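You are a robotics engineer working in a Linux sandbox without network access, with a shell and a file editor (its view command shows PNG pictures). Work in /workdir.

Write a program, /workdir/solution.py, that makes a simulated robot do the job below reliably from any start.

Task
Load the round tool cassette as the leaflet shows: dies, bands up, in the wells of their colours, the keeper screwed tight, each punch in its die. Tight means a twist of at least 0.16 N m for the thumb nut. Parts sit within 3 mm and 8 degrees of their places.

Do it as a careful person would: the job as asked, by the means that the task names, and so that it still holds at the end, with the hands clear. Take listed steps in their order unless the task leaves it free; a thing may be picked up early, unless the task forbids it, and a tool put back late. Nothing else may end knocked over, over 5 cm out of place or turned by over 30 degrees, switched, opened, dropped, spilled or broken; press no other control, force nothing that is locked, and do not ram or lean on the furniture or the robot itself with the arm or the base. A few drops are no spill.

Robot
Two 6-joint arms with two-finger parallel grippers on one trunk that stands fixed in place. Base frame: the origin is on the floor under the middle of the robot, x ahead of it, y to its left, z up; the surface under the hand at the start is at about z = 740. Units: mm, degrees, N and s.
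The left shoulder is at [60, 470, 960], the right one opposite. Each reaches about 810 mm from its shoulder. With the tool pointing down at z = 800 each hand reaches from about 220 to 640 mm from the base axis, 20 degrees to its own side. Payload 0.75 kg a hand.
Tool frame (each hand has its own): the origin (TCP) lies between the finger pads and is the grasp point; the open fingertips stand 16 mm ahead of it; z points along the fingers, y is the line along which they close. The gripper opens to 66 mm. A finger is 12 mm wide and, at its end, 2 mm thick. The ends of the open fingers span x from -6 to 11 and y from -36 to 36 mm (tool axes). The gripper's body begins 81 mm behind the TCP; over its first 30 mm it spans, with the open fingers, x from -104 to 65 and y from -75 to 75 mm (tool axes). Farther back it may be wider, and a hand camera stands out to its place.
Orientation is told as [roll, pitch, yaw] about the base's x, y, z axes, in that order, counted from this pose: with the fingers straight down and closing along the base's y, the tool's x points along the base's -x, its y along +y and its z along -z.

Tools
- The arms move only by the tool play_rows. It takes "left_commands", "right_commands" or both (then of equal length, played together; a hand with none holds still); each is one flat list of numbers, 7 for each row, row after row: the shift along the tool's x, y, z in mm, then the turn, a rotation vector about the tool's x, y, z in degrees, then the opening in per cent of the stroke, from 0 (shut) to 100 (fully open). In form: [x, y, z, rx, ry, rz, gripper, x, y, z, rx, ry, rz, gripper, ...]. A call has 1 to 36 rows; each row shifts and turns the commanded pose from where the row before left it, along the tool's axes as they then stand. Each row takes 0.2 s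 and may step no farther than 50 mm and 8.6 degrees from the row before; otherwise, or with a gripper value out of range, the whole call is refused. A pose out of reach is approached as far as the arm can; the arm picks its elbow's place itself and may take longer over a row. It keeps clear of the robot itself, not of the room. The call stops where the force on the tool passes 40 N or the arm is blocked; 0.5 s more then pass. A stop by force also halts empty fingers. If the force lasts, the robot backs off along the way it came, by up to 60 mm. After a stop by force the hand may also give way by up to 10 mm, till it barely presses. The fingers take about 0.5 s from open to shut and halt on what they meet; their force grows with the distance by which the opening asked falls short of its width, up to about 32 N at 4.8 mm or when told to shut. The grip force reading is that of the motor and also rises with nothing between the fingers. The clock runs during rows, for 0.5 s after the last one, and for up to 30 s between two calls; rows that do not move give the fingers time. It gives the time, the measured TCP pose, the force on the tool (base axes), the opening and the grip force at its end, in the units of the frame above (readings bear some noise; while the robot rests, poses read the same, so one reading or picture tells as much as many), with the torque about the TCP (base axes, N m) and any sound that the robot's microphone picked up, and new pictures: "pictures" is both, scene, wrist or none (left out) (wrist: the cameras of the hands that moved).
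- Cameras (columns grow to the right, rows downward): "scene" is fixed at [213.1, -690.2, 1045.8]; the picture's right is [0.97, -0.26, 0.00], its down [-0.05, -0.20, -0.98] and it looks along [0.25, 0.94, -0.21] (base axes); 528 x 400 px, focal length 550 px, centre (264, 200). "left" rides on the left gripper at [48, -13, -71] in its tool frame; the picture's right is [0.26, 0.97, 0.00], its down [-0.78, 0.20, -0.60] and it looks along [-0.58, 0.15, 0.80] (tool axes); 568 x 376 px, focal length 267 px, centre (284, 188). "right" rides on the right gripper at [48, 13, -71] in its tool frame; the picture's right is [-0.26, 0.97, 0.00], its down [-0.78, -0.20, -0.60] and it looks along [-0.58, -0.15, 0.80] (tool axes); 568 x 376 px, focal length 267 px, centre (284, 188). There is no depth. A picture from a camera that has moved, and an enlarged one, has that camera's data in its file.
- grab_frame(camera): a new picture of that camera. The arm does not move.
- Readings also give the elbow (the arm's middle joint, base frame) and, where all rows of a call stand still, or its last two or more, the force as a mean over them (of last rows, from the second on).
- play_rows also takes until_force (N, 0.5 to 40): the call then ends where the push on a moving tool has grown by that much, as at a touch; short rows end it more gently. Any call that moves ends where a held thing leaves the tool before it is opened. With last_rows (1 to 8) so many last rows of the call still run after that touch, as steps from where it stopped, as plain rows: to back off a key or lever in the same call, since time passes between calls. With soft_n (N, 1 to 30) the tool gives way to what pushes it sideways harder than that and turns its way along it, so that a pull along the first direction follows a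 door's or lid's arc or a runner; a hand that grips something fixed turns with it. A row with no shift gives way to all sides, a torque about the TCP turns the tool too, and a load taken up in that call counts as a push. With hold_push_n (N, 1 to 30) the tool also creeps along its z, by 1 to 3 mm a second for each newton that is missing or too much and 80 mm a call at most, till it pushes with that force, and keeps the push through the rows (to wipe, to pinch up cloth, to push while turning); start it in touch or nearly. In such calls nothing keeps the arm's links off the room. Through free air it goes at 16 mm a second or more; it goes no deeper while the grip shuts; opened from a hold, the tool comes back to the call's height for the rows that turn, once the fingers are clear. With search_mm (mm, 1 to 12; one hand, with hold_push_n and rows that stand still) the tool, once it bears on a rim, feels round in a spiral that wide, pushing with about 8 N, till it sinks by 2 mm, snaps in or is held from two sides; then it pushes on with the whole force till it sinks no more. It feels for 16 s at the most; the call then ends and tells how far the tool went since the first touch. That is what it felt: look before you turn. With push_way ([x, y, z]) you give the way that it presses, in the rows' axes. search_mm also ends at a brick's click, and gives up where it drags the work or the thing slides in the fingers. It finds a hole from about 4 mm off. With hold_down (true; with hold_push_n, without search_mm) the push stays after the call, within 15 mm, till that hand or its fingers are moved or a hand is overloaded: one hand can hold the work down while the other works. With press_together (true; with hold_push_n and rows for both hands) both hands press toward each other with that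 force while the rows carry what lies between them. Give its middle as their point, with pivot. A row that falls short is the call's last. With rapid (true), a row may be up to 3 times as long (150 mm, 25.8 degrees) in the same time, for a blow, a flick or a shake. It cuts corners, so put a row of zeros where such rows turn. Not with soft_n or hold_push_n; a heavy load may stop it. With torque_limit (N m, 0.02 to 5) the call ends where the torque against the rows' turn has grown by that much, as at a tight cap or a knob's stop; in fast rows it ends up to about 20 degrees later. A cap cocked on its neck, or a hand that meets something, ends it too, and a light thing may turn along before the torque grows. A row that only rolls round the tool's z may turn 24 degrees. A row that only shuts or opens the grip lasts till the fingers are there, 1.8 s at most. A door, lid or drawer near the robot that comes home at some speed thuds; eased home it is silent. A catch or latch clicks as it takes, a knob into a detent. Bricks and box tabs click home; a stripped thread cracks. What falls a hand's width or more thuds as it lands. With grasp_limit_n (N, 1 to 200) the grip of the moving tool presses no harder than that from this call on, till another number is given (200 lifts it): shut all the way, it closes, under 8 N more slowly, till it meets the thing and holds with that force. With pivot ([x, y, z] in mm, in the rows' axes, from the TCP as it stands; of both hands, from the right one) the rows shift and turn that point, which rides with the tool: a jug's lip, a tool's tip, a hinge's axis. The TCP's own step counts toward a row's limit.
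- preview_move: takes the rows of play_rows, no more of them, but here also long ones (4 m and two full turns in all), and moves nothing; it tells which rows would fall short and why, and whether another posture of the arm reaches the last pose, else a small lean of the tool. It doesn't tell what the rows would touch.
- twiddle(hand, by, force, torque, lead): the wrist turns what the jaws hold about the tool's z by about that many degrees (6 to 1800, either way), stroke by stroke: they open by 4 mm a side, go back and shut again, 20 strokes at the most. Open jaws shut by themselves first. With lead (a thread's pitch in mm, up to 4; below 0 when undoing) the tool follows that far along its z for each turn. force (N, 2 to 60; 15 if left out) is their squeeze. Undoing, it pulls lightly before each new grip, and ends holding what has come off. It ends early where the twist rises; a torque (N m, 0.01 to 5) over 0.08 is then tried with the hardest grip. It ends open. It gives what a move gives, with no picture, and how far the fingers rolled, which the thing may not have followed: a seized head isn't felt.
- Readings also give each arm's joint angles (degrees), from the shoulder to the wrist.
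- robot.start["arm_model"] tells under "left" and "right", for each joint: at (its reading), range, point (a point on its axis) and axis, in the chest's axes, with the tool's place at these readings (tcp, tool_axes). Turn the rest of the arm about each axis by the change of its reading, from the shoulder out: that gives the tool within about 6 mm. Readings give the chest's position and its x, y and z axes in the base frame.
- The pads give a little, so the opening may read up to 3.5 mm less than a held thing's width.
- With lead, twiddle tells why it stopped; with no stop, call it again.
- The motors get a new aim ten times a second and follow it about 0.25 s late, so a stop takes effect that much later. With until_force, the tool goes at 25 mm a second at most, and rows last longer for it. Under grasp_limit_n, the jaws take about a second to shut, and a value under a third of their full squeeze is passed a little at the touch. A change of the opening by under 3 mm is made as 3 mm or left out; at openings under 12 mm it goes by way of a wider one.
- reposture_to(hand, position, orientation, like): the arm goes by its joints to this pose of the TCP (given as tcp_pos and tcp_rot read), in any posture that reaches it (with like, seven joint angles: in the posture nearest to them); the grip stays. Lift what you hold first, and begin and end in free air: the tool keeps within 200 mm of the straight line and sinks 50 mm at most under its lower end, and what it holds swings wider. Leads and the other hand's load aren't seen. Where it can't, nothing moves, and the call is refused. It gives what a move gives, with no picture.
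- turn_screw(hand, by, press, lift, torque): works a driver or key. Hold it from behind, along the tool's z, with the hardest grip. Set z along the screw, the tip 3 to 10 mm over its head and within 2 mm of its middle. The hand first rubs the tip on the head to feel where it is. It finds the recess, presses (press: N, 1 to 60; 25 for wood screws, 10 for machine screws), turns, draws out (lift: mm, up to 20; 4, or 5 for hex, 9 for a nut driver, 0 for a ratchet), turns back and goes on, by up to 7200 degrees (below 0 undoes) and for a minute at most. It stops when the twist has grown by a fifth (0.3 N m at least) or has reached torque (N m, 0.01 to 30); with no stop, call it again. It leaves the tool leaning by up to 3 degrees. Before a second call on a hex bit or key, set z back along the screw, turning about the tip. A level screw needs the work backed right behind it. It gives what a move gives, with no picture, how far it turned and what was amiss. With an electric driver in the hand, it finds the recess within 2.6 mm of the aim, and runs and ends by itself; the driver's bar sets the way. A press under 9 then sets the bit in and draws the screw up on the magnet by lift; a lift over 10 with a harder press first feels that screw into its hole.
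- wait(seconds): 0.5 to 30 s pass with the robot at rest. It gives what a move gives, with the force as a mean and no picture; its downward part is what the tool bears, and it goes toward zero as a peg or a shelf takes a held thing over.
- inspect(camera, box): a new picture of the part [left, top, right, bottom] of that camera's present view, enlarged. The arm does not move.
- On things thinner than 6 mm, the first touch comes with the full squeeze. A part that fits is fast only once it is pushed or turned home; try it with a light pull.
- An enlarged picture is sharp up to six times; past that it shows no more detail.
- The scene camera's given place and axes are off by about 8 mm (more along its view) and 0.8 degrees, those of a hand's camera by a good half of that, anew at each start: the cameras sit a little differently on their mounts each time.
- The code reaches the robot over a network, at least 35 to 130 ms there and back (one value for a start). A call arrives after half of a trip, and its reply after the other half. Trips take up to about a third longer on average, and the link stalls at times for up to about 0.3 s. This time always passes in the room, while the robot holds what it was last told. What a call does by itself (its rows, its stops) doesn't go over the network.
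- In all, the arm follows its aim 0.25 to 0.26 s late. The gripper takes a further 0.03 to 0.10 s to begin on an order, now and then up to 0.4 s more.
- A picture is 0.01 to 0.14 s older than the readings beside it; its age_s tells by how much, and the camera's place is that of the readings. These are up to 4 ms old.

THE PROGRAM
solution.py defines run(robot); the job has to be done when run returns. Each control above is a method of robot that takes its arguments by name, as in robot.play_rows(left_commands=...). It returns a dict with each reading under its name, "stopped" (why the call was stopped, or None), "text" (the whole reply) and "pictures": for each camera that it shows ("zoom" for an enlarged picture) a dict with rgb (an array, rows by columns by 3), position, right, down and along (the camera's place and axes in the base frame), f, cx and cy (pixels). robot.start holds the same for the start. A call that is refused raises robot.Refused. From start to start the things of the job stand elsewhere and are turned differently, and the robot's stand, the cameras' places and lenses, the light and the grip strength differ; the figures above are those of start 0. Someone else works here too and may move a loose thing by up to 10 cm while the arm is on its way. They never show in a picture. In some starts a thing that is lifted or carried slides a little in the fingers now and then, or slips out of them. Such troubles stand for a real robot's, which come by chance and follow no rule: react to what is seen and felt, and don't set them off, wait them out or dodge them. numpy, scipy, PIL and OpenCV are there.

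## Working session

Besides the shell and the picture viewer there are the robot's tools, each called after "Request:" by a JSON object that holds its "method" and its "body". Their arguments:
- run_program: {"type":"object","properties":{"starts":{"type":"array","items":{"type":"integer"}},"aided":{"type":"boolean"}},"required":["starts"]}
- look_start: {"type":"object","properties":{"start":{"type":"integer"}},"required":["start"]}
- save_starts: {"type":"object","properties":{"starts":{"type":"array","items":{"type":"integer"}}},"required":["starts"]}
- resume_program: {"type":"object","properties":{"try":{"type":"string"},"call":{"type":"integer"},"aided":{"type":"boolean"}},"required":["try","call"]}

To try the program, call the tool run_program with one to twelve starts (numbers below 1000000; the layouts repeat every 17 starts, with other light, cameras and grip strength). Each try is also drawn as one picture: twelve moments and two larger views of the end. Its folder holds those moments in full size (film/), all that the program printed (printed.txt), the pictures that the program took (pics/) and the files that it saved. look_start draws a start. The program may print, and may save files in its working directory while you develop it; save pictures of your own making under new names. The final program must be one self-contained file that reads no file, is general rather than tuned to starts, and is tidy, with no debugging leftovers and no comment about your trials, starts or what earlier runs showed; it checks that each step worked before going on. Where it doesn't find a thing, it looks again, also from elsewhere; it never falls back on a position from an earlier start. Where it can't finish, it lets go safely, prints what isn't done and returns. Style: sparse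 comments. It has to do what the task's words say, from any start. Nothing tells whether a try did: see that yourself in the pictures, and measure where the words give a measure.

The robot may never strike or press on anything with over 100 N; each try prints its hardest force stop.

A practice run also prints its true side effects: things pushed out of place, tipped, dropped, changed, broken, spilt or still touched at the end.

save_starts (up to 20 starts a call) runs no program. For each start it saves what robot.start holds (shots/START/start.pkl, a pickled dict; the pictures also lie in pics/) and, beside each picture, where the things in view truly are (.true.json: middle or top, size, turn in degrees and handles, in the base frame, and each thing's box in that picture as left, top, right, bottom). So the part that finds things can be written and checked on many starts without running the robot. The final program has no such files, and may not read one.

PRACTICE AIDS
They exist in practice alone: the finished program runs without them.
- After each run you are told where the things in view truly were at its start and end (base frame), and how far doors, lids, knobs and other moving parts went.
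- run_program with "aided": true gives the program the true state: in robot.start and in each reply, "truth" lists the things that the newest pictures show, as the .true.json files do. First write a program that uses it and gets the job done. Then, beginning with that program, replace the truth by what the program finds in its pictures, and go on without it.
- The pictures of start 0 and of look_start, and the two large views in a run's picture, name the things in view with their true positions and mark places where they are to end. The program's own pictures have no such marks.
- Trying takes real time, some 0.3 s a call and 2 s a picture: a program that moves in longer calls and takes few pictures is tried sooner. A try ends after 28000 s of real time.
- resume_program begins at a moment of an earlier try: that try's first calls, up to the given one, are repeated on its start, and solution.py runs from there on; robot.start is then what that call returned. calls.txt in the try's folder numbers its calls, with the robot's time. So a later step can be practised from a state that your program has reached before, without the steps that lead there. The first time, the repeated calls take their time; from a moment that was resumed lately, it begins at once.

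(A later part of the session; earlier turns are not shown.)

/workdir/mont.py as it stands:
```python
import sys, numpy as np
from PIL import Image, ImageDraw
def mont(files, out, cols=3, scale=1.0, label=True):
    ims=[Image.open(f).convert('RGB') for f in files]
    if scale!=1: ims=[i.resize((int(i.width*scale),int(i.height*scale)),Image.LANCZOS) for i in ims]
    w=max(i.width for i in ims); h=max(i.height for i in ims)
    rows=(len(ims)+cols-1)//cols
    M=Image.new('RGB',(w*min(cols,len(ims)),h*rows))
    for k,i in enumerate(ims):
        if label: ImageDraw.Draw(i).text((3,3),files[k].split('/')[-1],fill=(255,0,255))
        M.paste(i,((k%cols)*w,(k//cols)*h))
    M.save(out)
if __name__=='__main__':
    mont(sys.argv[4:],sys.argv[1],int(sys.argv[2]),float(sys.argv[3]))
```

View /workdir/tmp/m.png

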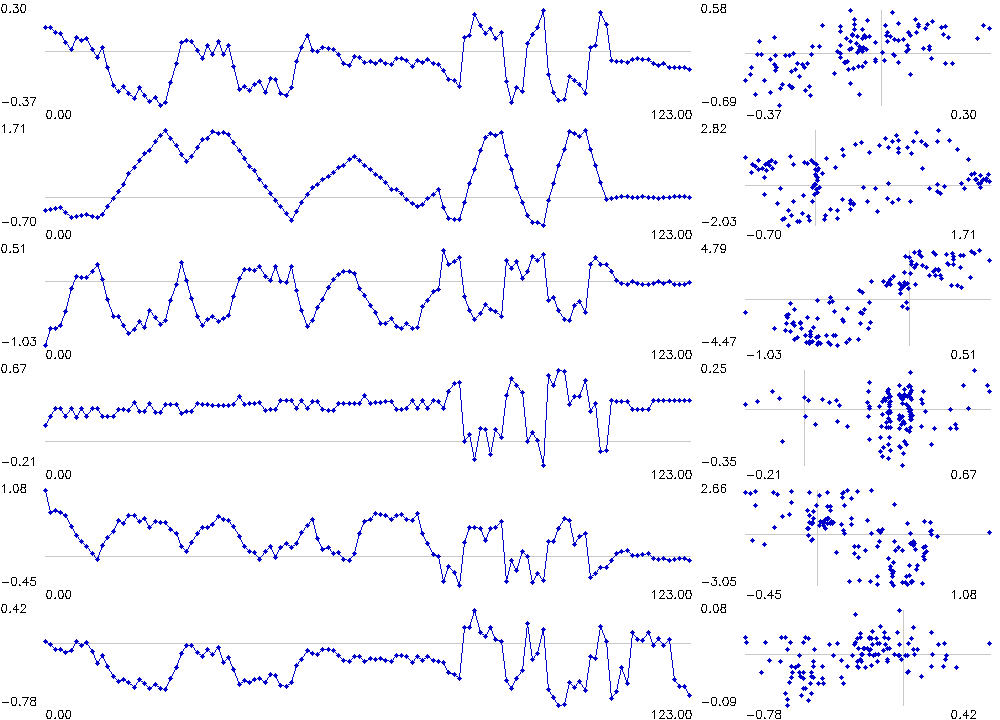

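```bash
mkdir -p /workdir/src; cd /workdir; cat > src/a_geom.py <<'EOF'
"""Loads the round tool cassette: dies, keeper, thumb nut, punches."""
import math

import cv2
import numpy as np
from scipy.spatial.transform import Rotation

EX, EY, EZ = np.eye(3)
DOWN = np.diag([-1.0, 1.0, -1.0])


# ---------------------------------------------------------------- geometry

def unit(v):
    v = np.asarray(v, float)
    return v / np.maximum(np.linalg.norm(v, axis=-1, keepdims=True), 1e-12)


def norm(v):
    return float(np.linalg.norm(v))


def rot(v):
    return cv2.Rodrigues(np.radians(np.asarray(v, float)))[0]


def rotvec(R):
    return Rotation.from_matrix(R).as_rotvec(degrees=True)


def heading(deg):
    return np.array([math.cos(math.radians(deg)), math.sin(math.radians(deg)), 0.0])


def bearing(v):
    return math.degrees(math.atan2(v[1], v[0]))


def wrap(deg, period=360.0):
    return (deg + period / 2) % period - period / 2


def swing(a, b):
    """The least rotation that turns direction a into b."""
    c = np.cross(a, b)
    return rot(unit(c) * math.degrees(math.atan2(norm(c), np.dot(a, b))))


def pose(R=None, p=(0, 0, 0)):
    T = np.eye(4)
    if R is not None:
        T[:3, :3] = R
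    T[:3, 3] = p
    return T


def inv(T):
    return pose(T[:3, :3].T, -T[:3, :3].T @ T[:3, 3])


def apply(T, X):
    return np.asarray(X, float) @ T[:3, :3].T + T[:3, 3]


def twist(v):
    return pose(rot(v[3:]), v[:3])


def untwist(T):
    return np.r_[T[:3, 3], rotvec(T[:3, :3])]


def shifted(T, d):
    return pose(T[:3, :3], T[:3, 3] + d)


def blend(A, B, s):
    turn = rot(s * rotvec(B[:3, :3] @ A[:3, :3].T))
    return pose(turn @ A[:3, :3], A[:3, 3] + s * (B[:3, 3] - A[:3, 3]))


def hand_axes(yaw, lean):
    """Fingers down, leaning by `lean` so that they point along `yaw`."""
    return rot(EZ * yaw) @ rot(-EY * lean) @ DOWN


EOF
cat > src/b_arm0.py <<'EOF'
# ---------------------------------------------------------------- arm

class Chain:
    """Kinematics of one arm, in the terms of its readings."""

    def __init__(self, model, chest):
        used = [i for i, a in enumerate(model['axis']) if norm(a) > 0.5]
        self.home = np.array(model['at'])[used]
        self.range = np.array(model['range'])[used]
        self.points = apply(chest, np.array(model['point'])[used])
        self.axes = unit(np.array(model['axis'])[used]) @ chest[:3, :3].T
        axes = Rotation.from_matrix(np.array(model['tool_axes']).T).as_matrix()
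        self.tool = chest @ pose(axes, model['tcp'])
        self.shoulder = self.points[1]

    def forward(self, q, jacobian=False):
        R, t = np.eye(3), np.zeros(3)
        axes, points = np.empty((6, 3)), np.empty((6, 3))
        for i in range(6):
            axes[i], points[i] = R @ self.axes[i], R @ self.points[i] + t
            R = R @ rot(self.axes[i] * (q[i] - self.home[i]))
            t = points[i] - R @ self.points[i]
        T = pose(R, t) @ self.tool
        if not jacobian:
            return T
        return T, np.vstack([np.radians(np.cross(axes, T[:3, 3] - points)).T, axes.T]), points

    def inverse(self, T, q):
        q = np.array(q, float)
        for _ in range(40):
            now, J, _ = self.forward(q, True)
            e = np.r_[T[:3, 3] - now[:3, 3], rotvec(T[:3, :3] @ now[:3, :3].T)]
            if norm(e) < 0.005:
                return q
            step = np.linalg.solve(J.T @ J + 1e-4 * np.eye(6), J.T @ e)
            q += step * min(1.0, 20 / np.abs(step).max())
        return None


class Arm:
    PLAY = np.array([0.28, 1.1, 0.55, 0.33, 0.45, 0.42])

    def __init__(self, robot, side):
        self.robot, self.side = robot, side
        start = robot.start
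        chest = pose(np.array(start['chest axes']).T, start['chest position'])
        self.chain = Chain(start['arm_model'][side], chest)
        self.note(start)
        self.aim = self.read.copy()
        self.opening = 100.0
        self.slack = np.zeros(6)
        self.play = np.array([np.zeros(6), self.PLAY]).T
        self.play_cov = np.array([np.diag([0.5, (0.25 * d) ** 2]) for d in self.PLAY])

    def note(self, reply):
        get = lambda name: reply[self.side + '_' + name]
        R = Rotation.from_euler('xyz', get('tcp_rot'), degrees=True).as_matrix() @ DOWN
        self.read = pose(R, get('tcp_pos'))
        q = np.delete(get('joint angles'), 2)
        fine = self.chain.inverse(self.read, q)
        self.q = q if fine is None else fine
        self.gap, self.force, self.reply = get('finger_gap'), np.array(get('force')), reply

    def send(self, aims, **options):
        for first in range(0, len(aims), 36):
            rows = []
            for T in aims[first:first + 36]:
                rows += list(untwist(inv(self.aim) @ T)) + [self.opening]
                self.aim = T
            self.note(self.robot.play_rows(**{self.side + '_commands': [float(v) for v in rows]}, **options))

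    def follow(self, goal, step=35.0, rest=2, **options):
        q0 = self.q
        qa = self.chain.inverse(self.aim, q0)
        lead = qa - q0
        d = untwist(inv(self.read) @ goal)
        n = int(max(1, math.ceil(norm(d[:3]) / step), math.ceil(norm(d[3:]) / 6)))
        aims, q, way = [], q0, np.zeros(6)
        turn = q0.copy()
        for k in range(n):
            q1 = self.chain.inverse(blend(self.read, goal, (k + 1) / n), q)
            moving = np.abs(q1 - turn) > 0.04
            way = np.where(moving, np.sign(q1 - turn), way)
            turn = np.where(moving, q1, turn)
            lead = np.where(way != 0, self.play[:, 0] + way * self.play[:, 1], lead)
            T = self.chain.forward(q1 + lead)
            last = aims[-1] if aims else self.aim
            d = untwist(inv(last) @ T)
            m = int(max(1, math.ceil(norm(d[:3]) / 49), math.ceil(norm(d[3:]) / 8.5)))
            aims += [blend(last, T, (i + 1) / m) for i in range(m)]
            q = q1
        self.send(aims + aims[-1:] * rest, **options)
        seen = q + lead - self.q
        far = norm(q - q0)
        for j in range(6):
            P = self.play_cov[j]
            P += np.diag([(0.01 * far) ** 2 + 0.02 ** 2, (0.003 * far) ** 2])
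            slid = way[j] * (self.q[j] - q0[j]) > 0.05 or (way[j] != 0 and abs(q[j] - q0[j]) > 1)
            short = way[j] * (q[j] - self.q[j]) > 0.06
            if slid or short:
                h = np.array([1.0, way[j]])
                gain = P @ h / (h @ P @ h + 0.05 ** 2)
                self.play[j] += gain * (seen[j] - h @ self.play[j])
                P -= np.outer(gain, h @ P)
        return way, seen


EOF
cat > src/rec.py <<'EOF'
import pickle, time
np.set_printoptions(precision=2, suppress=True, linewidth=200)
class Recorder:
    def __init__(s, robot):
        s._r = robot; s.start = robot.start; s.Refused = robot.Refused; s.f = open('log.pkl', 'wb'); s.n = 0
        s.put('start', {}, robot.start)
    def put(s, name, kw, r):
        r = dict(r)
        if r.get('pictures'):
            r['pictures'] = {k: dict(v, rgb=cv2.imencode('.png', np.ascontiguousarray(v['rgb']))[1]) for k, v in r['pictures'].items()}
        pickle.dump((name, kw, r), s.f); s.f.flush()
    def __getattr__(s, name):
        def call(**kw):
            r = getattr(s._r, name)(**kw); s.n += 1; s.put(name, kw, r); return r
        return call


EOF
cat > exp1.py <<'EOF'
def run(robot):
    robot = Recorder(robot)
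    T={t['name']:t for t in robot.start['truth']}
    L=Arm(robot,'left'); b=np.array(T['cassette base']['centre'])
    r=robot.preview_move(left_commands=[0,0,10,0,0,0,100]); print(r['text'][:600])
    def go(T,n=1,**kw):
        for k in range(n):
            way,seen=L.follow(T,**kw); e=np.r_[L.read[:3,3]-T[:3,3],rotvec(L.read[:3,:3]@T[:3,:3].T)]
            print(L.reply['clock'],k,e,way,seen,'|',L.play.T.ravel())
            if norm(e[:3])<0.3: break
    rng=np.random.default_rng(0)
    def look(yaw,lean,d,off=(0,0,0)):
        R=hand_axes(yaw,lean)
        return pose(R,b+off-R@np.array([10,0,d]))
    for yaw,lean,d in [(0,0,90),(-45,0,90),(-90,0,90),(-135,0,90),(45,0,90),(-45,25,90),(-45,45,90),(-45,-20,90),(0,20,200),(-90,20,200),(-45,0,70)]:
        G=look(yaw,lean,d)
        go(G,2); robot.grab_frame(camera='left')
    for d in [(2,0,0),(-2,0,0),(0,2,0),(0,-2,0),(0,0,-10),(1,1,-10),(-1,-1,-10),(0,0,30)]:
        G=shifted(G,np.array(d)); go(G,3); robot.grab_frame(camera='left')
    G=shifted(G,EZ*40)
    r=robot.reposture_to(hand='left',position=[float(v) for v in G[:3,3]],orientation=[0,0,-45]); L.note(r); L.aim=G
    print(r['clock'],L.read[:3,3]-G[:3,3], r['text'][:100])
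    for yaw in (-105,-15):
        go(pose(hand_axes(yaw,0),[380,0,900]))
        p=robot.start['pictures']['scene']
        Y=np.array([p['right'],p['down'],p['along']])@(np.array([380,0,950])-p['position']); u=p['f']*Y[:2]/Y[2]+[p['cx'],p['cy']]
        robot.inspect(camera='scene',box=[u[0]-85,u[1]-65,u[0]+85,u[1]+65])
        robot.inspect(camera='scene',box=[u[0]-150,max(0,u[1]-150),u[0]+150,u[1]+65])
    for name in ['blue piercing punch','yellow hexagon punch','red upsetting punch','thumb nut','keeper disc','yellow hexagon die','red upsetting die','cassette base']:
        Y=np.array([p['right'],p['down'],p['along']])@(np.array(T[name]['centre'])-p['position']); u=p['f']*Y[:2]/Y[2]+[p['cx'],p['cy']]+[3,4]
        robot.inspect(camera='scene',box=[u[0]-44,u[1]-33,u[0]+44,u[1]+33])
EOF
cat src/a_geom.py src/b_arm0.py src/rec.py exp1.py > solution.py
```

```text
(no output)
```

Request:
{"method": "run_program", "body": {"starts": [0], "aided": true}}

```text
start 0: the program crashed; ended at 31 s after 19 calls; force stops 0; side effects: none; picture: runs/005_start0/film.png
truly, at the start (base frame, mm): cassette base middle [383.0, 162.0, 769.0], turned -79.0 degrees; red upsetting die middle [601.0, 350.0, 753.0], turned -82.0 degrees; red upsetting punch middle [398.0, 34.0, 771.0], turned -154.0 degrees; yellow hexagon die middle [434.0, 295.0, 753.0], turned 125.0 degrees; yellow hexagon punch middle [566.0, 153.0, 771.0], turned -117.0 degrees; blue piercing die middle [502.0, 150.0, 753.0], turned -172.0 degrees; blue piercing punch middle [492.0, -163.0, 771.0], turned 17.0 degrees; keeper disc middle [351.0, -77.0, 748.0], turned -176.0 degrees; thumb nut middle [580.0, -153.0, 748.0], turned 156.0 degrees; punch stand middle [510.0, -35.0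, 752.0], turned -90.0 degrees; carbide segment middle [345.0, -287.0, 754.0], turned 110.0 degrees; carbide segment middle [410.0, -287.0, 754.0], turned -110.0 degrees; carbide segment middle [475.0, -287.0, 754.0], turned 40.0 degrees; carbide segment middle [345.0, -345.0, 754.0], turned -10.0 degrees; carbide segment middle [410.0, -345.0, 754.0], turned 10.0 degrees; carbide segment middle [475.0, -345.0, 754.0], turned 175.0 degrees
truly, at the end (base frame, mm): cassette base middle [383.0, 162.0, 769.0], turned -79.0 degrees; red upsetting die middle [601.0, 350.0, 753.0], turned -82.0 degrees; red upsetting punch middle [398.0, 34.0, 771.0], turned -154.0 degrees; yellow hexagon die middle [434.0, 295.0, 753.0], turned 125.0 degrees; yellow hexagon punch middle [566.0, 153.0, 771.0], turned -117.0 degrees; blue piercing die middle [502.0, 150.0, 753.0], turned -172.0 degrees; blue piercing punch middle [492.0, -163.0, 771.0], turned 17.0 degrees; keeper disc middle [351.0, -77.0, 748.0], turned -176.0 degrees; thumb nut middle [580.0, -153.0, 748.0], turned 156.0 degrees; punch stand middle [510.0, -35.0, 752.0], turned -90.0 degrees; leaflet middle [755.0, 74.0, 873.0], turned -89.0 degrees; carbide segment middle [345.0, -287.0, 754.0], turned 110.0 degrees; carbide segment middle [410.0, -287.0, 754.0], turned -110.0 degrees; carbide segment middle [475.0, -287.0, 754.0], turned 40.0 degrees; carbide segment middle [345.0, -345.0, 754.0], turned -10.0 degrees; carbide segment middle [410.0, -345.0, 754.0], turned 10.0 degrees
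1 -0.26  0.    0.15  1.19  0.43  0.34  0.42  0.1 ]
8.1 1 [ 0.73 -1.23  0.7   0.07 -0.35 -0.6 ] [ 1.  0. -1. -1. -1.  0.] [ 0.06  0.38 -0.01 -0.21 -0.65  0.17] | [ 0.   -0.76  0.3  -0.03 -0.24  0.    0.14  1.19  0.42  0.33  0.41  0.1 ]
10.9 0 [-1.5 -1.   1.1 -0.7  0.1  0.2] [ 1. -1.  1.  1. -1. -1.] [ 0.17 -1.54  0.26 -0.35 -0.18  0.04] | [ 0.03 -0.43 -0.07 -0.5   0.18  0.13  0.14  1.11  0.33  0.16  0.37  0.09]
12.2 1 [-0.3  1.7 -0.7  0.4  0.1 -0.2] [ 0.  1. -1. -1.  1.  1.] [ 0.2   0.65 -0.5  -0.42  0.33  0.33] | [ 0.03 -0.45 -0.12 -0.38  0.07  0.18  0.14  1.1   0.38  0.04  0.27  0.14]
15.0 0 [ 0.27  0.67  0.5   0.28 -0.   -0.1 ] [ 1. -1.  1.  1. -1. -1.] [ 0.17 -1.57  0.41 -0.11 -0.52  0.03] | [ 0.03 -0.47  0.02 -0.18 -0.22  0.17  0.14  1.1   0.39  0.06  0.29  0.14]
16.2 1 [ 0.07 -0.23 -0.1   0.07 -0.21 -0.2 ] [ 0.  0.  1.  1. -1.  0.] [ 0.06 -1.56  0.36  0.11 -0.38  0.02] | [ 0.03 -0.47 -0.   -0.06 -0.16  0.17  0.14  1.1   0.39  0.07  0.29  0.14]
20.1 0 [-8.27 -8.97  0.1  -0.57  0.08 96.  ] [-1.  1. -1.  1.  1. -1.] [ -1.68   0.93  -0.89  -0.     0.88 -97.53] | [ -1.37  -0.2   -0.45  -0.07   0.52 -89.27   0.31   1.13   0.43   0.07   0.36   8.19]
21.0 1 [-8.57 -9.07  0.2  -0.64 -0.71 95.3 ] [-1.  1. -1. -1.  1. -1.] [  -3.59    1.29   -1.46    0.66    1.69 -195.07] | [  -3.13    0.13   -0.98    0.49    1.26 -178.61    0.46    1.16    0.48   -0.17    0.42   16.23]
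29.0 0 [ 44.29 -35.19  26.11  30.91  38.39  31.42] [ 1. -1.  1. -1. -1.  1.] [  -0.95  -37.19   68.33   -0.81  -80.91 -194.12] | [  -1.78  -28.57   53.64   -0.86  -63.61 -203.75    0.82    8.61   14.66   -0.05   17.26    9.65]
30.7 1 [ 70.09 -48.69  28.01  33.05  42.34   6.95] [-1. -1.  1.  1. -1. -1.] [   0.22  -91.8   172.05   -3.96 -183.3  -222.37] | [   0.17  -78.59  148.65   -2.97 -157.41 -209.94   -0.05   13.12   23.23   -0.99   25.72   12.42]
Traceback (most recent call last):
  File "solution.py", line 227, in run
    go(G,2); robot.grab_frame(camera='left')
    ~~^^^^^
  File "solution.py", line 218, in go
    way,seen=L.follow(T,**kw); e=np.r_[L.read[:3,3]-T[:3,3],rotvec(L.read[:3,:3]@T[:3,:3].T)]
             ~~~~~~~~^^^^^^^^
  File "solution.py", line 161, in follow
    lead = qa - q0
           ~~~^~~~
TypeError: unsupported operand type(s) for -: 'NoneType' and 'float'
```

```bash
cd /workdir; cut -d'|' -f1 runs/005_start0/printed.txt | head -52 | tr -s ' '
```

```text
every row is in reach
2.8 0 [ 2.3 -0.2 -2.3 0.2 0.2 -0.2] [-1. 1. -1. -1. -1. -1.] [-0.11 0.42 0.12 -0.31 -0.72 -0.05] 
4.0 1 [-2.6 -0.9 -3.8 0.2 0.3 0.4] [ 1. -1. 1. 0. -1. 1.] [ 0.16 -1.96 0.9 -0.38 -0.49 0.11] 
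6.9 0 [-1.97 1.77 -1.6 0.21 0.5 0.2 ] [ 1. 1. -1. -1. 1. -1.] [ 0.24 0.43 -0.24 -0.55 0.16 -0.09] 
8.1 1 [ 0.73 -1.23 0.7 0.07 -0.35 -0.6 ] [ 1. 0. -1. -1. -1. 0.] [ 0.06 0.38 -0.01 -0.21 -0.65 0.17] 
10.9 0 [-1.5 -1. 1.1 -0.7 0.1 0.2] [ 1. -1. 1. 1. -1. -1.] [ 0.17 -1.54 0.26 -0.35 -0.18 0.04] 
12.2 1 [-0.3 1.7 -0.7 0.4 0.1 -0.2] [ 0. 1. -1. -1. 1. 1.] [ 0.2 0.65 -0.5 -0.42 0.33 0.33] 
15.0 0 [ 0.27 0.67 0.5 0.28 -0. -0.1 ] [ 1. -1. 1. 1. -1. -1.] [ 0.17 -1.57 0.41 -0.11 -0.52 0.03] 
16.2 1 [ 0.07 -0.23 -0.1 0.07 -0.21 -0.2 ] [ 0. 0. 1. 1. -1. 0.] [ 0.06 -1.56 0.36 0.11 -0.38 0.02] 
20.1 0 [-8.27 -8.97 0.1 -0.57 0.08 96. ] [-1. 1. -1. 1. 1. -1.] [ -1.68 0.93 -0.89 -0. 0.88 -97.53] 
21.0 1 [-8.57 -9.07 0.2 -0.64 -0.71 95.3 ] [-1. 1. -1. -1. 1. -1.] [ -3.59 1.29 -1.46 0.66 1.69 -195.07] 
29.0 0 [ 44.29 -35.19 26.11 30.91 38.39 31.42] [ 1. -1. 1. -1. -1. 1.] [ -0.95 -37.19 68.33 -0.81 -80.91 -194.12] 
30.7 1 [ 70.09 -48.69 28.01 33.05 42.34 6.95] [-1. -1. 1. 1. -1. -1.] [ 0.22 -91.8 172.05 -3.96 -183.3 -222.37] 
Traceback (most recent call last):
 File "solution.py", line 227, in run
 go(G,2); robot.grab_frame(camera='left')
 ~~^^^^^
 File "solution.py", line 218, in go
 way,seen=L.follow(T,**kw); e=np.r_[L.read[:3,3]-T[:3,3],rotvec(L.read[:3,:3]@T[:3,:3].T)]
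 ~~~~~~~~^^^^^^^^
 File "solution.py", line 161, in follow
 lead = qa - q0
 ~~~^~~~
TypeError: unsupported operand type(s) for -: 'NoneType' and 'float'
```

```bash
cd /workdir; cat > exp1.py <<'EOF'
def jmove(L,q1,rest=2):
    q0=L.chain.inverse(L.aim,L.q); n=1
    while True:
        A=[L.chain.forward(q0+(q1-q0)*(k/n)) for k in range(n+1)]
        D=np.array([untwist(inv(a)@b) for a,b in zip(A,A[1:])])
        if np.linalg.norm(D[:,:3],axis=1).max()<40 and np.linalg.norm(D[:,3:],axis=1).max()<8: break
        n+=1
    L.send(A[1:]+A[-1:]*rest)
def run(robot):
    robot = Recorder(robot)
    T={t['name']:t for t in robot.start['truth']}
    L=Arm(robot,'left'); b=np.array(T['cassette base']['centre'])
    G=pose(hand_axes(-45,0),[383,162,900])
    r=robot.reposture_to(hand='left',position=[float(v) for v in G[:3,3]],orientation=[0,0,-45]); L.note(r); L.aim=G
    print(r['clock'],L.read[:3,3]-G[:3,3], r['text'][:100])
    rng=np.random.default_rng(0)
    q=L.chain.inverse(G,L.q); D=[]
    def step(dq,rest):
        nonlocal q
        q=q+dq; L.send([L.chain.forward(q)]*(1+rest)); D.append((q.copy(),L.q.copy(),L.reply['clock'],L.force))
    sg=np.array([1,1,-1,1,1,1.])
    step(sg*1.5,1)
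    for k in range(14): step(sg*0.15,0)
    step(-sg*np.array([.3,1.6,.6,.1,.3,.1]),0)
    for k in range(14): step(-sg*0.15,0)
    for k in range(4): step(0*sg,3)
    for k in range(3):
        for s in (1,-1):
            qa=q+s*sg*3; qb=qa+s*sg*0.3*k
            L.send([L.chain.forward(qa)]*1+[L.chain.forward(qb)]*2); q=qb; D.append((q.copy(),L.q.copy(),L.reply['clock'],L.force)); step(0*sg,2)
    pickle.dump(D,open('D.pkl','wb'))
    def look(yaw,lean,d,off=(0,0,0)):
        R=hand_axes(yaw,lean)
        return pose(R,b+off-R@np.array([10,0,d]))
    def go(G,yaw=None):
        q0=L.q.copy()
        if yaw is not None: q0[5]=44+yaw
        jmove(L,L.chain.inverse(G,q0))
    for yaw,lean,d in [(-45,0,90),(-90,0,90),(-135,0,90),(-180,0,90),(45,0,90),(-45,25,90),(-45,45,90),(-45,-20,90),(45,25,90),(-135,25,90),(0,20,200),(-90,20,200),(-45,0,70)]:
        G=look(yaw,lean,d)
        go(G,yaw); robot.grab_frame(camera='left')
    for d in [(8,0,0),(-8,0,0),(0,8,0),(0,-8,0),(0,0,-10),(0,0,30)]:
        G=shifted(G,np.array(d)); go(G); robot.grab_frame(camera='left')
    for yaw in (-105,-15):
        go(pose(hand_axes(yaw,0),[380,0,860]),yaw)
        p=robot.start['pictures']['scene']
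        Y=np.array([p['right'],p['down'],p['along']])@(np.array([380,0,900])-p['position']); u=p['f']*Y[:2]/Y[2]+[p['cx'],p['cy']]
        robot.inspect(camera='scene',box=[u[0]-85,u[1]-65,u[0]+85,u[1]+65])
        robot.inspect(camera='scene',box=[u[0]-150,max(0,u[1]-150),u[0]+150,u[1]+65])
    go(pose(hand_axes(0,0),[300,200,950]),0)
    for name in ['blue piercing punch','yellow hexagon punch','red upsetting punch','thumb nut','keeper disc','yellow hexagon die','red upsetting die','cassette base']:
        Y=np.array([p['right'],p['down'],p['along']])@(np.array(T[name]['centre'])-p['position']); u=p['f']*Y[:2]/Y[2]+[p['cx'],p['cy']]+[-3,-4]
        robot.inspect(camera='scene',box=[u[0]-44,u[1]-33,u[0]+44,u[1]+33])
EOF
cat src/a_geom.py src/b_arm0.py src/rec.py exp1.py > solution.py
```

```text
(no output)
```

Request:
{"method": "run_program", "body": {"starts": [0], "aided": true}}

```text
start 0: the program ran to its end; ended at 113 s after 100 calls; force stops 0; side effects: none; picture: runs/006_start0/film.png
truly, at the start (base frame, mm): cassette base middle [383.0, 162.0, 769.0], turned -79.0 degrees; red upsetting die middle [601.0, 350.0, 753.0], turned -82.0 degrees; red upsetting punch middle [398.0, 34.0, 771.0], turned -154.0 degrees; yellow hexagon die middle [434.0, 295.0, 753.0], turned 125.0 degrees; yellow hexagon punch middle [566.0, 153.0, 771.0], turned -117.0 degrees; blue piercing die middle [502.0, 150.0, 753.0], turned -172.0 degrees; blue piercing punch middle [492.0, -163.0, 771.0], turned 17.0 degrees; keeper disc middle [351.0, -77.0, 748.0], turned -176.0 degrees; thumb nut middle [580.0, -153.0, 748.0], turned 156.0 degrees; punch stand middle [510.0, -35.0, 752.0], turned -90.0 degrees; carbide segment middle [345.0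, -287.0, 754.0], turned 110.0 degrees; carbide segment middle [410.0, -287.0, 754.0], turned -110.0 degrees; carbide segment middle [475.0, -287.0, 754.0], turned 40.0 degrees; carbide segment middle [345.0, -345.0, 754.0], turned -10.0 degrees; carbide segment middle [410.0, -345.0, 754.0], turned 10.0 degrees; carbide segment middle [475.0, -345.0, 754.0], turned 175.0 degrees
truly, at the end (base frame, mm): cassette base middle [383.0, 162.0, 769.0], turned -79.0 degrees; red upsetting die middle [601.0, 350.0, 753.0], turned -82.0 degrees; red upsetting punch middle [398.0, 34.0, 771.0], turned -154.0 degrees; yellow hexagon die middle [434.0, 295.0, 753.0], turned 125.0 degrees; yellow hexagon punch middle [566.0, 153.0, 771.0], turned -117.0 degrees; blue piercing die middle [502.0, 150.0, 753.0], turned -172.0 degrees; blue piercing punch middle [492.0, -163.0, 771.0], turned 17.0 degrees; keeper disc middle [351.0, -77.0, 748.0], turned -176.0 degrees; thumb nut middle [580.0, -153.0, 748.0], turned 156.0 degrees; punch stand middle [510.0, -35.0, 752.0], turned -90.0 degrees; carbide segment middle [345.0, -287.0, 754.0], turned 110.0 degrees; carbide segment middle [410.0, -287.0, 754.0], turned -110.0 degrees; carbide segment middle [475.0, -287.0, 754.0], turned 40.0 degrees; carbide segment middle [345.0, -345.0, 754.0], turned -10.0 degrees; carbide segment middle [410.0, -345.0, 754.0], turned 10.0 degrees; carbide segment middle [475.0, -345.0, 754.0], turned 175.0 degrees
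1.6 [-1.5 -0.1 -0.9] clock: 1.6
left_tcp_pos: [381.5, 161.9, 899.1]
left_tcp_rot: [0.0, 0.3, -44.9]
left_force: [1.4, -1.
```

```bash
cd /workdir; python3 -c "
import pickle,numpy as np
np.set_printoptions(precision=2,suppress=True,linewidth=200)
D=pickle.load(open('runs/006_start0/D.pkl','rb'))
for c,m,t,f in D: print(t,c-m)
" | tr -s ' '; python3 mont.py tmp/m.png 4 0.85 $(ls runs/006_start0/pics/*zoom.png)
```

```text
2.6 [ 0.02 -0.1 -0.82 0.29 0.33 -0.04]
3.5 [ 0.18 -0.32 -0.53 0.12 0.11 0.13]
4.3 [ 0.15 -0.22 -0.67 0.26 0.31 0.2 ]
5.1 [ 0.02 -0.16 -0.74 0.4 0.37 0.17]
6.0 [ 0.11 -0.3 -0.55 0.21 0.07 -0.02]
6.8 [ 0.05 -0.15 -0.71 0.36 0.24 0.12]
7.6 [ 0.04 -0.33 -0.56 0.16 0.04 0.11]
8.5 [ 0.1 -0.34 -0.52 0.21 0.05 0.4 ]
9.3 [ 0.02 -0.18 -0.71 0.32 0.26 -0.16]
10.1 [ 0.09 -0.3 -0.72 0.12 0.16 -0.08]
11.0 [ 0.09 -0.25 -0.69 0.27 0.13 0.01]
11.8 [-0.04 -0.15 -0.82 0.4 0.32 -0.01]
12.7 [ 0.02 -0.35 -0.59 0.22 0.05 0.15]
13.5 [ 0.02 -0.27 -0.63 0.36 0.17 0.15]
14.3 [-0.13 -0.25 -0.69 0.49 0.26 0.1 ]
15.2 [-0.32 -1.84 -0.09 0.16 -0.03 -0.12]
16.0 [-0.18 -2. 0.06 0.02 -0.17 -0.18]
16.8 [-0.34 -2.08 0.04 0.07 -0.23 -0.4 ]
17.7 [-0.21 -2.22 0.16 -0.06 -0.36 -0.37]
18.6 [-0.05 -2.35 0.27 -0.19 -0.51 -0.22]
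19.4 [-0.18 -2.52 0.17 0. -0.41 -0.16]
20.3 [-0.18 -2.45 -0.04 -0.14 -0.23 -0.25]
21.1 [-0.05 -2.48 -0.05 -0.26 -0.24 -0.02]
21.9 [-0.14 -2.55 0.13 -0.18 -0.42 -0.09]
22.9 [-0.14 -2.47 -0.04 0.01 -0.2 -0.1 ]
23.8 [-0.12 -2.46 -0.06 -0.13 -0.14 -0.07]
24.6 [-0.11 -2.56 0.04 -0.04 -0.2 -0.04]
25.5 [-0.08 -2.41 0.01 -0.18 -0.18 -0.01]
26.4 [-0.16 -2.51 0.09 0. -0.31 -0.1 ]
27.2 [-0.08 -2.57 0.16 -0.14 -0.28 -0.13]
28.6 [-0.05 -2.45 -0. -0.14 -0.14 -0.09]
30.1 [-0.01 -2.37 -0.12 -0.14 -0.09 -0.05]
31.5 [-0. -2.34 -0.13 -0.14 -0.12 -0.04]
32.9 [ 0.01 -2.32 -0.13 -0.14 -0.14 -0.04]
34.2 [ 0.21 -0.06 -1.02 0.09 0.51 0.3 ]
35.5 [ 0.2 -0.09 -0.95 0.09 0.47 0.29]
36.7 [ 0.16 -2.27 -0.18 -0.13 -0.14 0.11]
37.9 [ 0.12 -2.17 -0.33 -0.02 0.01 0.04]
39.2 [ 0.18 -0.08 -0.86 0.13 0.52 0.14]
40.5 [ 0.18 -0.1 -0.83 0.13 0.52 0.13]
41.7 [-0.13 -2.63 0.21 -0.04 -0.47 -0.22]
43.0 [-0.12 -2.61 0.19 -0.04 -0.47 -0.21]
44.2 [ 0.23 -0.31 -0.6 0.16 0.23 0.13]
45.4 [ 0.22 -0.36 -0.49 0.16 0.17 0.11]
46.6 [-0.04 -2.55 0.09 -0.14 -0.22 -0.08]
47.9 [-0.03 -2.45 -0.01 -0.14 -0.13 -0.07]
```

View /workdir/tmp/m.png

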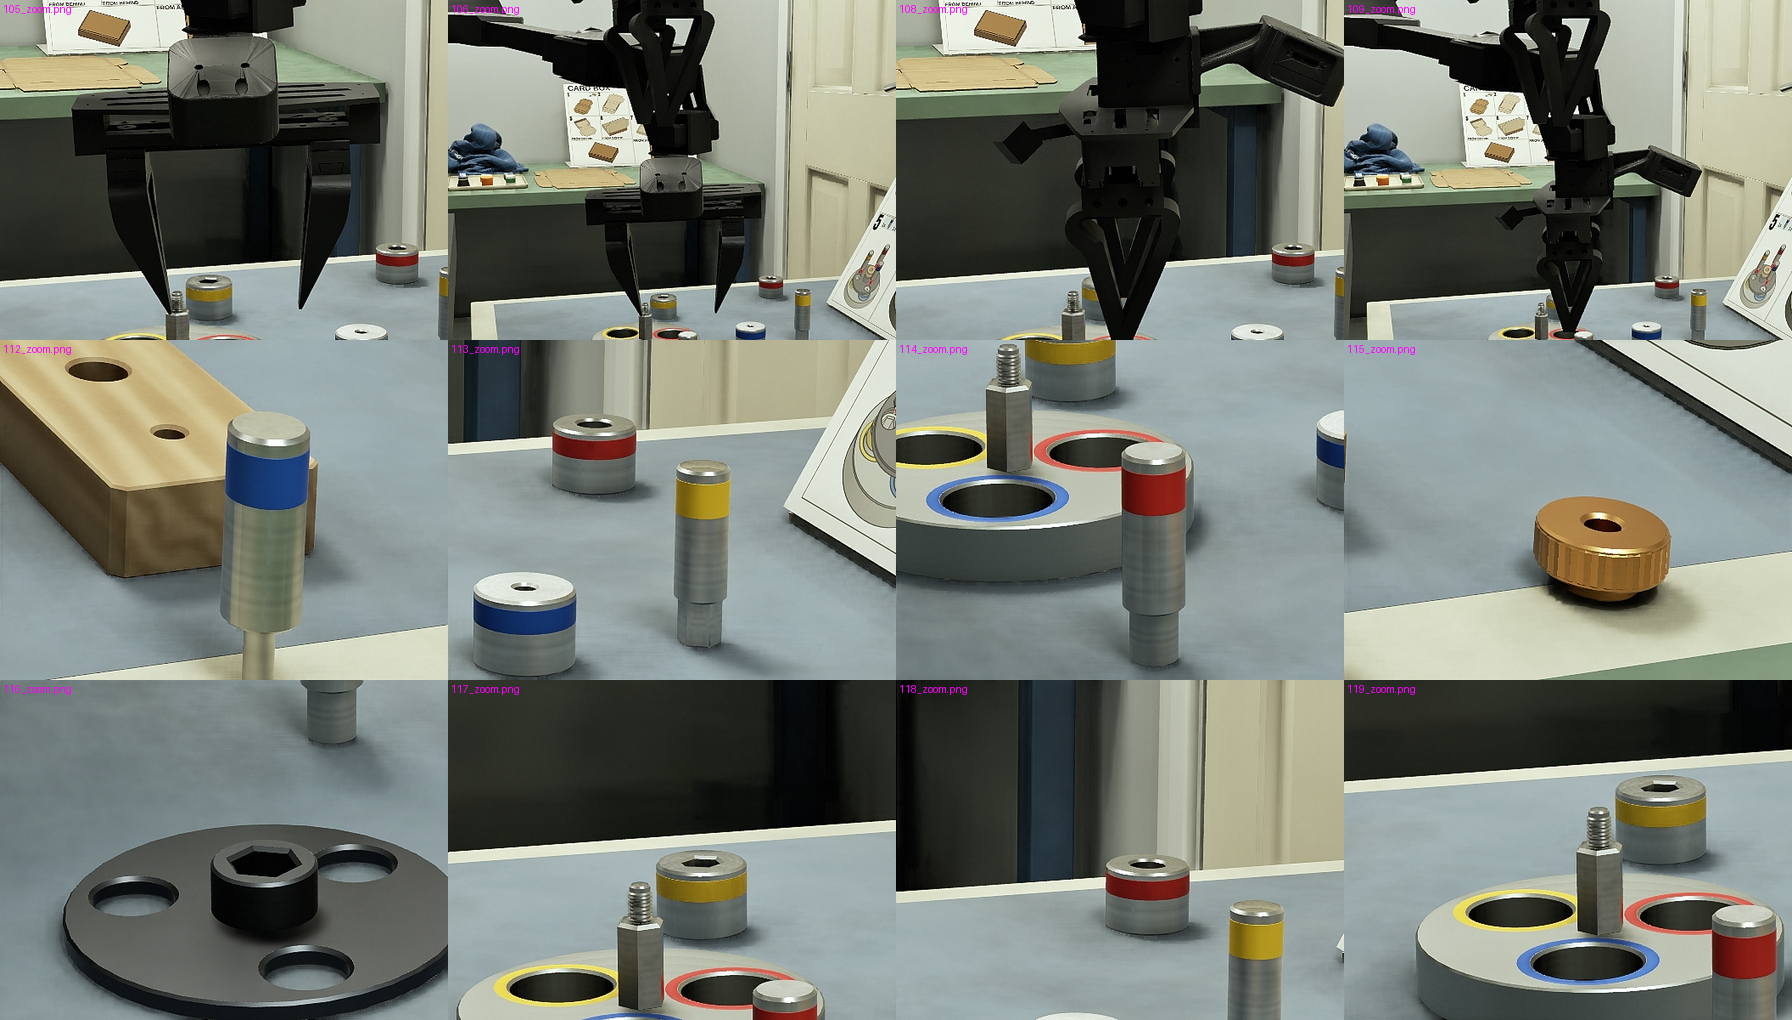

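```bash
cd /workdir; cat > src/c_vision.py <<'EOF'
# ---------------------------------------------------------------- pictures

TINTS = {'red': (1.0, -0.7, -0.3), 'yellow': (0.5, 0.5, -1.0), 'blue': (-0.8, -0.2, 1.0),
         'brass': (1.0, 0.0, -1.0)}


class View:
    """A picture, with `T`, the best guess of where its camera stood."""

    def __init__(self, picture, gains=(1, 1, 1)):
        self.rgb = np.asarray(picture['rgb'], np.float32) * np.float32(gains)
        self.f, self.c = picture['f'], np.array([picture['cx'], picture['cy']])
        axes = np.array([picture['right'], picture['down'], picture['along']], float).T
        self.T = pose(Rotation.from_matrix(axes).as_matrix(), picture['position'])
        self.size = np.array(self.rgb.shape[1::-1])
        self.smooth = cv2.GaussianBlur(self.rgb, (0, 0), 0.8)
        self.blockers = []

    def pixel(self, Y):
        return self.f * Y[..., :2] / np.maximum(Y[..., 2:], 1e-3) + self.c

    def project(self, X):
        return self.pixel(apply(inv(self.T), X))

    def ray(self, uv):
        uv = np.asarray(uv, float)
        return np.concatenate([(uv - self.c) / self.f, np.ones(uv.shape[:-1] + (1,))], -1) @ self.T[:3, :3].T

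    def on_level(self, uv, z):
        d = self.ray(uv)
        return self.T[:3, 3] + d * ((z - self.T[2, 3]) / np.minimum(d[..., 2:], -1e-3))

    def inside(self, uv, margin=2):
        return np.all((uv > margin) & (uv < self.size - margin), axis=-1)

    def colours(self, uv):
        grid = (uv.reshape(-1, uv.shape[-2], 2) - 0.5).astype(np.float32)
        found = cv2.remap(self.smooth, grid, None, cv2.INTER_LINEAR, borderMode=cv2.BORDER_REPLICATE)
        return found.reshape(uv.shape[:-1] + (3,))

    def open_to(self, Y):
        """Which points (camera frame) lie in the picture with nothing known before them."""
        seen = (Y[:, 2] > 5) & self.inside(self.pixel(Y))
        for T, solid in self.blockers:
            back = inv(T)
            seen &= ~solid.hides(back[:3, 3], apply(back, Y))
        return seen


class Hull:
    """A convex solid."""

    def __init__(self, corners):
        self.planes = np.unique(ConvexHull(corners).equations.round(3), axis=0)

    def hides(self, eye, X):
        start = self.planes[:, :3] @ eye + self.planes[:, 3]
        rate = (X - eye) @ self.planes[:, :3].T
        t = -start / np.where(np.abs(rate) < 1e-9, 1e-9, rate)
        enter = np.where(rate < 0, t, 0).max(1)
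        leave = np.where(rate >= 0, t, 1).min(1)
        return np.maximum(enter, 0) < np.minimum(leave, 1)


class Shape:
    """A part: upright cylinders that hide things, and the edges that show in pictures.

    An edge is (points, tangents, tint); its tint, if any, lies to the left of its tangent."""

    def __init__(self):
        self.solids, self.edges, self.flanks = [], [], []

    def solid(self, r, low, high, at=(0, 0)):
        self.solids.append((at[0], at[1], r, low, high))

    def circle(self, r, z, tint=None, way=1, at=(0, 0), weight=1.0):
        a = np.linspace(0, 2 * np.pi, int(np.clip(3.5 * r, 24, 90)), endpoint=False)
        X = np.c_[at[0] + r * np.cos(a), at[1] + r * np.sin(a), 0 * a + z]
        self.edges.append((X, way * np.c_[-np.sin(a), np.cos(a), 0 * a], tint, weight))

    def line(self, a, b, tint=None, weight=1.0):
        a, b = np.asarray(a, float), np.asarray(b, float)
        s = np.linspace(0.12, 0.88, int(np.clip(norm(b - a) / 1.5, 4, 20)))[:, None]
        self.edges.append((a + s * (b - a), np.tile(unit(b - a), (len(s), 1)), tint, weight))

    def hexagon(self, flats, z, turn=0.0, weight=1.0):
        corner = lambda k: heading(turn + 60 * k) * flats / math.sqrt(3) + z * EZ
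        for k in range(6):
            self.line(corner(k), corner(k + 1), weight=weight)

    def flank(self, r, low, high, tint=None, weight=1.0):
        self.flanks.append((r, low, high, tint, weight))

    def hides(self, eye, X, grow=0.0):
        d = X - eye
        a = np.maximum((d[:, :2] ** 2).sum(1), 1e-9)
        dz = np.where(np.abs(d[:, 2]) < 1e-9, 1e-9, d[:, 2])
        hidden = np.zeros(len(X), bool)
        for x, y, r, low, high in self.solids:
            o = eye[:2] - (x, y)
            b = d[:, :2] @ o
            root = np.sqrt(np.maximum(b * b - a * (o @ o - (r + grow) ** 2), 0))
            t1, t2 = (low - grow - eye[2]) / dz, (high + grow - eye[2]) / dz
            enter = np.maximum(np.maximum((-b - root) / a, np.minimum(t1, t2)), 0)
            hidden |= enter < np.minimum(np.minimum((-b + root) / a, np.maximum(t1, t2)), 1)
        return hidden

    def outline(self, eye):
        """The edges seen from `eye`: points, tangents, tints, weights, edge numbers."""
        edges = list(self.edges)
        far = math.hypot(eye[0], eye[1])
        for r, low, high, tint, weight in self.flanks:
            if far > r + 1:
                z = np.linspace(low + 0.5, high - 0.5, int(np.clip((high - low) / 1.5, 3, 20)))
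                for side in (1, -1):
                    at = r * heading(bearing(eye) + side * math.degrees(math.acos(r / far)))
                    edges.append((at + z[:, None] * EZ, np.tile(side * EZ, (len(z), 1)), tint, weight))
        each = [len(e[0]) for e in edges]
        X, along = np.vstack([e[0] for e in edges]), np.vstack([e[1] for e in edges])
        tint = np.repeat([TINTS.get(e[2], (0, 0, 0)) for e in edges], each, axis=0)
        weight, number = np.repeat([e[3] for e in edges], each), np.repeat(np.arange(len(edges)), each)
        seen = ~self.hides(eye, X, -0.12)
        return X[seen], along[seen], tint[seen], weight[seen], number[seen]


class Edges:
    """The edges found in a view near those of a shape at pose C (camera frame)."""

    def __init__(self, view, shape, C, reach):
        X, along, tint, weight, number = shape.outline(inv(C)[:3, 3])
        Y = apply(C, X)
        seen = view.open_to(Y)
        self.share = seen.mean() if len(seen) else 0.0
        self.view, self.X, self.weight, self.number = view, X[seen], weight[seen], number[seen]
        if not seen.any():
            return
        Y, tint = Y[seen], tint[seen]
        self.tinted = np.abs(tint).sum(1) > 0
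        self.uv = view.pixel(Y)
        tangent = unit(view.pixel(Y + 0.05 * along[seen] @ C[:3, :3].T) - self.uv)
        self.normal = np.c_[tangent[:, 1], -tangent[:, 0]]
        n = int(math.ceil(reach)) + 2
        steps = np.arange(-n, n + 1.0)
        line = self.uv[:, None] + steps[None, :, None] * self.normal[:, None]
        strip = sum(view.colours(line + k * tangent[:, None]) for k in (-1.5, 0, 1.5)) / 3
        slope = (strip[:, 2:] - strip[:, :-2]) / 2
        level = strip[:, 1:-1].mean(2) + 40
        plain = np.linalg.norm(slope, axis=2) / math.sqrt(3)
        power = np.where(self.tinted[:, None], (slope * tint[:, None]).sum(2), plain)
        left, mid, right = power[:, :-2], power[:, 1:-1], power[:, 2:]
        peak = (mid >= left) & (mid > right) & (mid > 0) & view.inside(line[:, 2:-2])
        self.offset = steps[2:-2] + np.where(peak, 0.5 * (left - right) / np.minimum(left - 2 * mid + right, -1e-6), 0)
        strength = (mid / level[:, 1:-1]) ** 2
        self.strength = np.where(peak, strength / (strength + 0.035 ** 2), 0)

    def match(self, C, spread):
        """For each point: how far its edge lies off, how sure that is, and its place."""
        Y = apply(C, self.X)
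        moved = ((self.view.pixel(Y) - self.uv) * self.normal).sum(1)
        off = self.offset - moved[:, None]
        w = self.strength ** 2 * np.exp(-0.5 * (off / spread) ** 2)
        total = w.sum(1)
        return (w * off).sum(1) / (total + 1e-9), total / (total + 0.15), Y

    def jacobian(self, C, Y):
        n, f = self.normal, self.view.f
        g = f / Y[:, 2:] * np.c_[n, -(n * Y[:, :2]).sum(1) / Y[:, 2]] @ C[:3, :3]
        return np.c_[g, np.radians(np.cross(self.X, g))]


EOF
sed -i 's/^from scipy.spatial.transform import Rotation/from scipy.spatial import ConvexHull\nfrom scipy.spatial.transform import Rotation/' src/a_geom.py
cat > dev.py <<'EOF'
import glob, pickle, sys, os, json
import numpy as np, cv2
np.set_printoptions(precision=2, suppress=True, linewidth=200)
def load(*names):
    g={}
    exec(compile(''.join(open(f'/workdir/src/{n}.py').read() for n in names),'lib','exec'),g); return g
def readlog(run):
    out=[]
    with open(glob.glob(f'/workdir/runs/{run}*')[0]+'/log.pkl','rb') as f:
        while True:
            try: n,kw,r=pickle.load(f)
            except Exception: break
            for v in (r.get('pictures') or {}).values(): v['rgb']=cv2.imdecode(v['rgb'],1)
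            out.append((n,kw,r))
    return out
def draw(view,items,scale=2,crop=None):
    im=np.clip(view.rgb,0,255).astype(np.uint8)[...,::-1]
    im=cv2.resize(im,None,fx=scale,fy=scale,interpolation=cv2.INTER_CUBIC); allu=[]
    for shape,C in items:
        X=shape.outline(np.linalg.inv(C)[:3,3])[0]; Y=X@C[:3,:3].T+C[:3,3]; ok=view.open_to(Y) if len(Y) else []
        for u,o in zip(view.pixel(Y),ok):
            cv2.circle(im,(int((u[0]*scale-0.5)*16),int((u[1]*scale-0.5)*16)),14,(0,255,0) if o else (255,0,255),-1,cv2.LINE_AA,4); allu.append(u)
    if crop is not None and allu:
        a=np.array(allu)*scale; x0,y0=np.maximum(a.min(0)-crop,0).astype(int); x1,y1=(a.max(0)+crop).astype(int); c=im[y0:y1,x0:x1]
        if c.size: im=c
    return im
def sheet(ims,out='/workdir/tmp/m.png',cols=4,cell=(440,300),labels=None):
    w,h=cell; rows=(len(ims)+cols-1)//cols; M=np.zeros((rows*h,cols*w,3),np.uint8)
    for k,i in enumerate(ims):
        s=min(w/i.shape[1],h/i.shape[0]); i=cv2.resize(i,(int(i.shape[1]*s),int(i.shape[0]*s)),interpolation=cv2.INTER_AREA if s<1 else cv2.INTER_CUBIC)
        M[k//cols*h:k//cols*h+i.shape[0],k%cols*w:k%cols*w+i.shape[1]]=i
        if labels: cv2.putText(M,str(labels[k]),(k%cols*w+3,k//cols*h+13),0,0.45,(255,0,255),1)
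    cv2.imwrite(out,M)
EOF
cat > t3.py <<'EOF'
from dev import *
globals().update(load('a_geom','c_vision'))
from scipy.optimize import least_squares
def base(d):
    s=Shape(); rho,ri,ro,h,rr=d
    s.solid(59,0,h); s.solid(8.5,h,46); s.solid(4.5,46,58)
    for c,a in (('red',90),('yellow',210),('blue',330)):
        at=rho*heading(a); s.circle(ro,h,c,1,at); s.circle(ri,h,c,-1,at)
    return s
def fit(view,shape,C,sched=(12,6,3,1.5,1)):
    for sp in sched:
        E=Edges(view,shape,C,2.5*sp)
        for it in range(4):
            off,w,Y=E.match(C,sp); J=E.jacobian(C,Y)
            H=(J.T*w)@J/sp**2+np.diag([1/10**2]*3+[1/2**2]*3); C=C@twist(np.linalg.solve(H,J.T@(w*off)/sp**2))
    return C,E
log=readlog('006'); d0=np.array([32,18.5,22,18,59.]); B=pose(rot(EZ*-79),[383,162,740])
V=[];ims=[]
for n,kw,r in log:
    if n=='grab_frame':
        v=View(r['pictures']['left']); C=inv(v.T)@B
        C,E=fit(v,base(d0),C,(24,16,12,6,3,1.5,1)); V.append([v,C]); off,w,_=E.match(C,1)
        print(len(V),w.mean().round(2),np.sqrt((w*off**2).sum()/w.sum()).round(2),untwist(inv(B)@v.T@C)); ims.append(draw(v,[(base(d0),C)],2,20))
sheet(ims,cols=7,cell=(260,260))
pickle.dump([c for v,c in V],open('tmp/C.pkl','wb'))
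EOF
python3 t3.py
```

```text
1 0.82 0.69 [-3.12 -2.27  3.28 -2.47 -0.68  0.79]
2 0.82 0.69 [-1.92 -1.72  3.03 -2.7  -0.61  0.74]
3 0.82 0.68 [-0.98 -2.24  2.46 -2.8  -0.37  0.79]
4 0.81 0.73 [-0.44 -3.98  2.06 -3.08 -0.76  0.9 ]
5 0.82 0.71 [-3.92 -4.51  3.47 -2.53 -0.92  0.79]
6 0.83 0.62 [-7.25  4.78  0.86 -1.68 -0.61  1.28]
7 0.84 0.58 [-12.49  14.22  -0.47  -0.41   0.14   2.29]
8 0.82 0.71 [-2.06 -3.09  4.79 -3.47 -1.3   0.29]
9 0.83 0.63 [-11.24  -4.85  -0.98  -2.77   0.78   1.7 ]
10 0.83 0.63 [ 5.03  1.33  8.23 -2.18 -1.87  0.47]
11 0.22 1.17 [  -6.77  100.72 -150.7    -4.28    5.56   12.29]
12 0.84 0.5 [ 4.47 -2.68  8.78 -1.86 -1.41  0.3 ]
13 0.81 0.74 [-3.56 -0.75  2.54 -2.43 -0.72  0.91]
14 0.81 0.75 [-3.67 -0.84  2.95 -2.35 -0.34  1.01]
15 0.8 0.76 [-3.71 -0.4   2.52 -2.46 -0.73  0.93]
16 0.77 0.74 [-3.66 -0.12  2.51 -2.55 -0.83  0.93]
17 0.79 0.75 [-3.55 -0.55  2.58 -2.46 -0.72  0.93]
18 0.8 0.77 [-3.57 -0.35  2.52 -2.39 -0.58  0.98]
19 0.8 0.71 [-3.47 -1.42  2.67 -2.59 -0.79  0.83]
```

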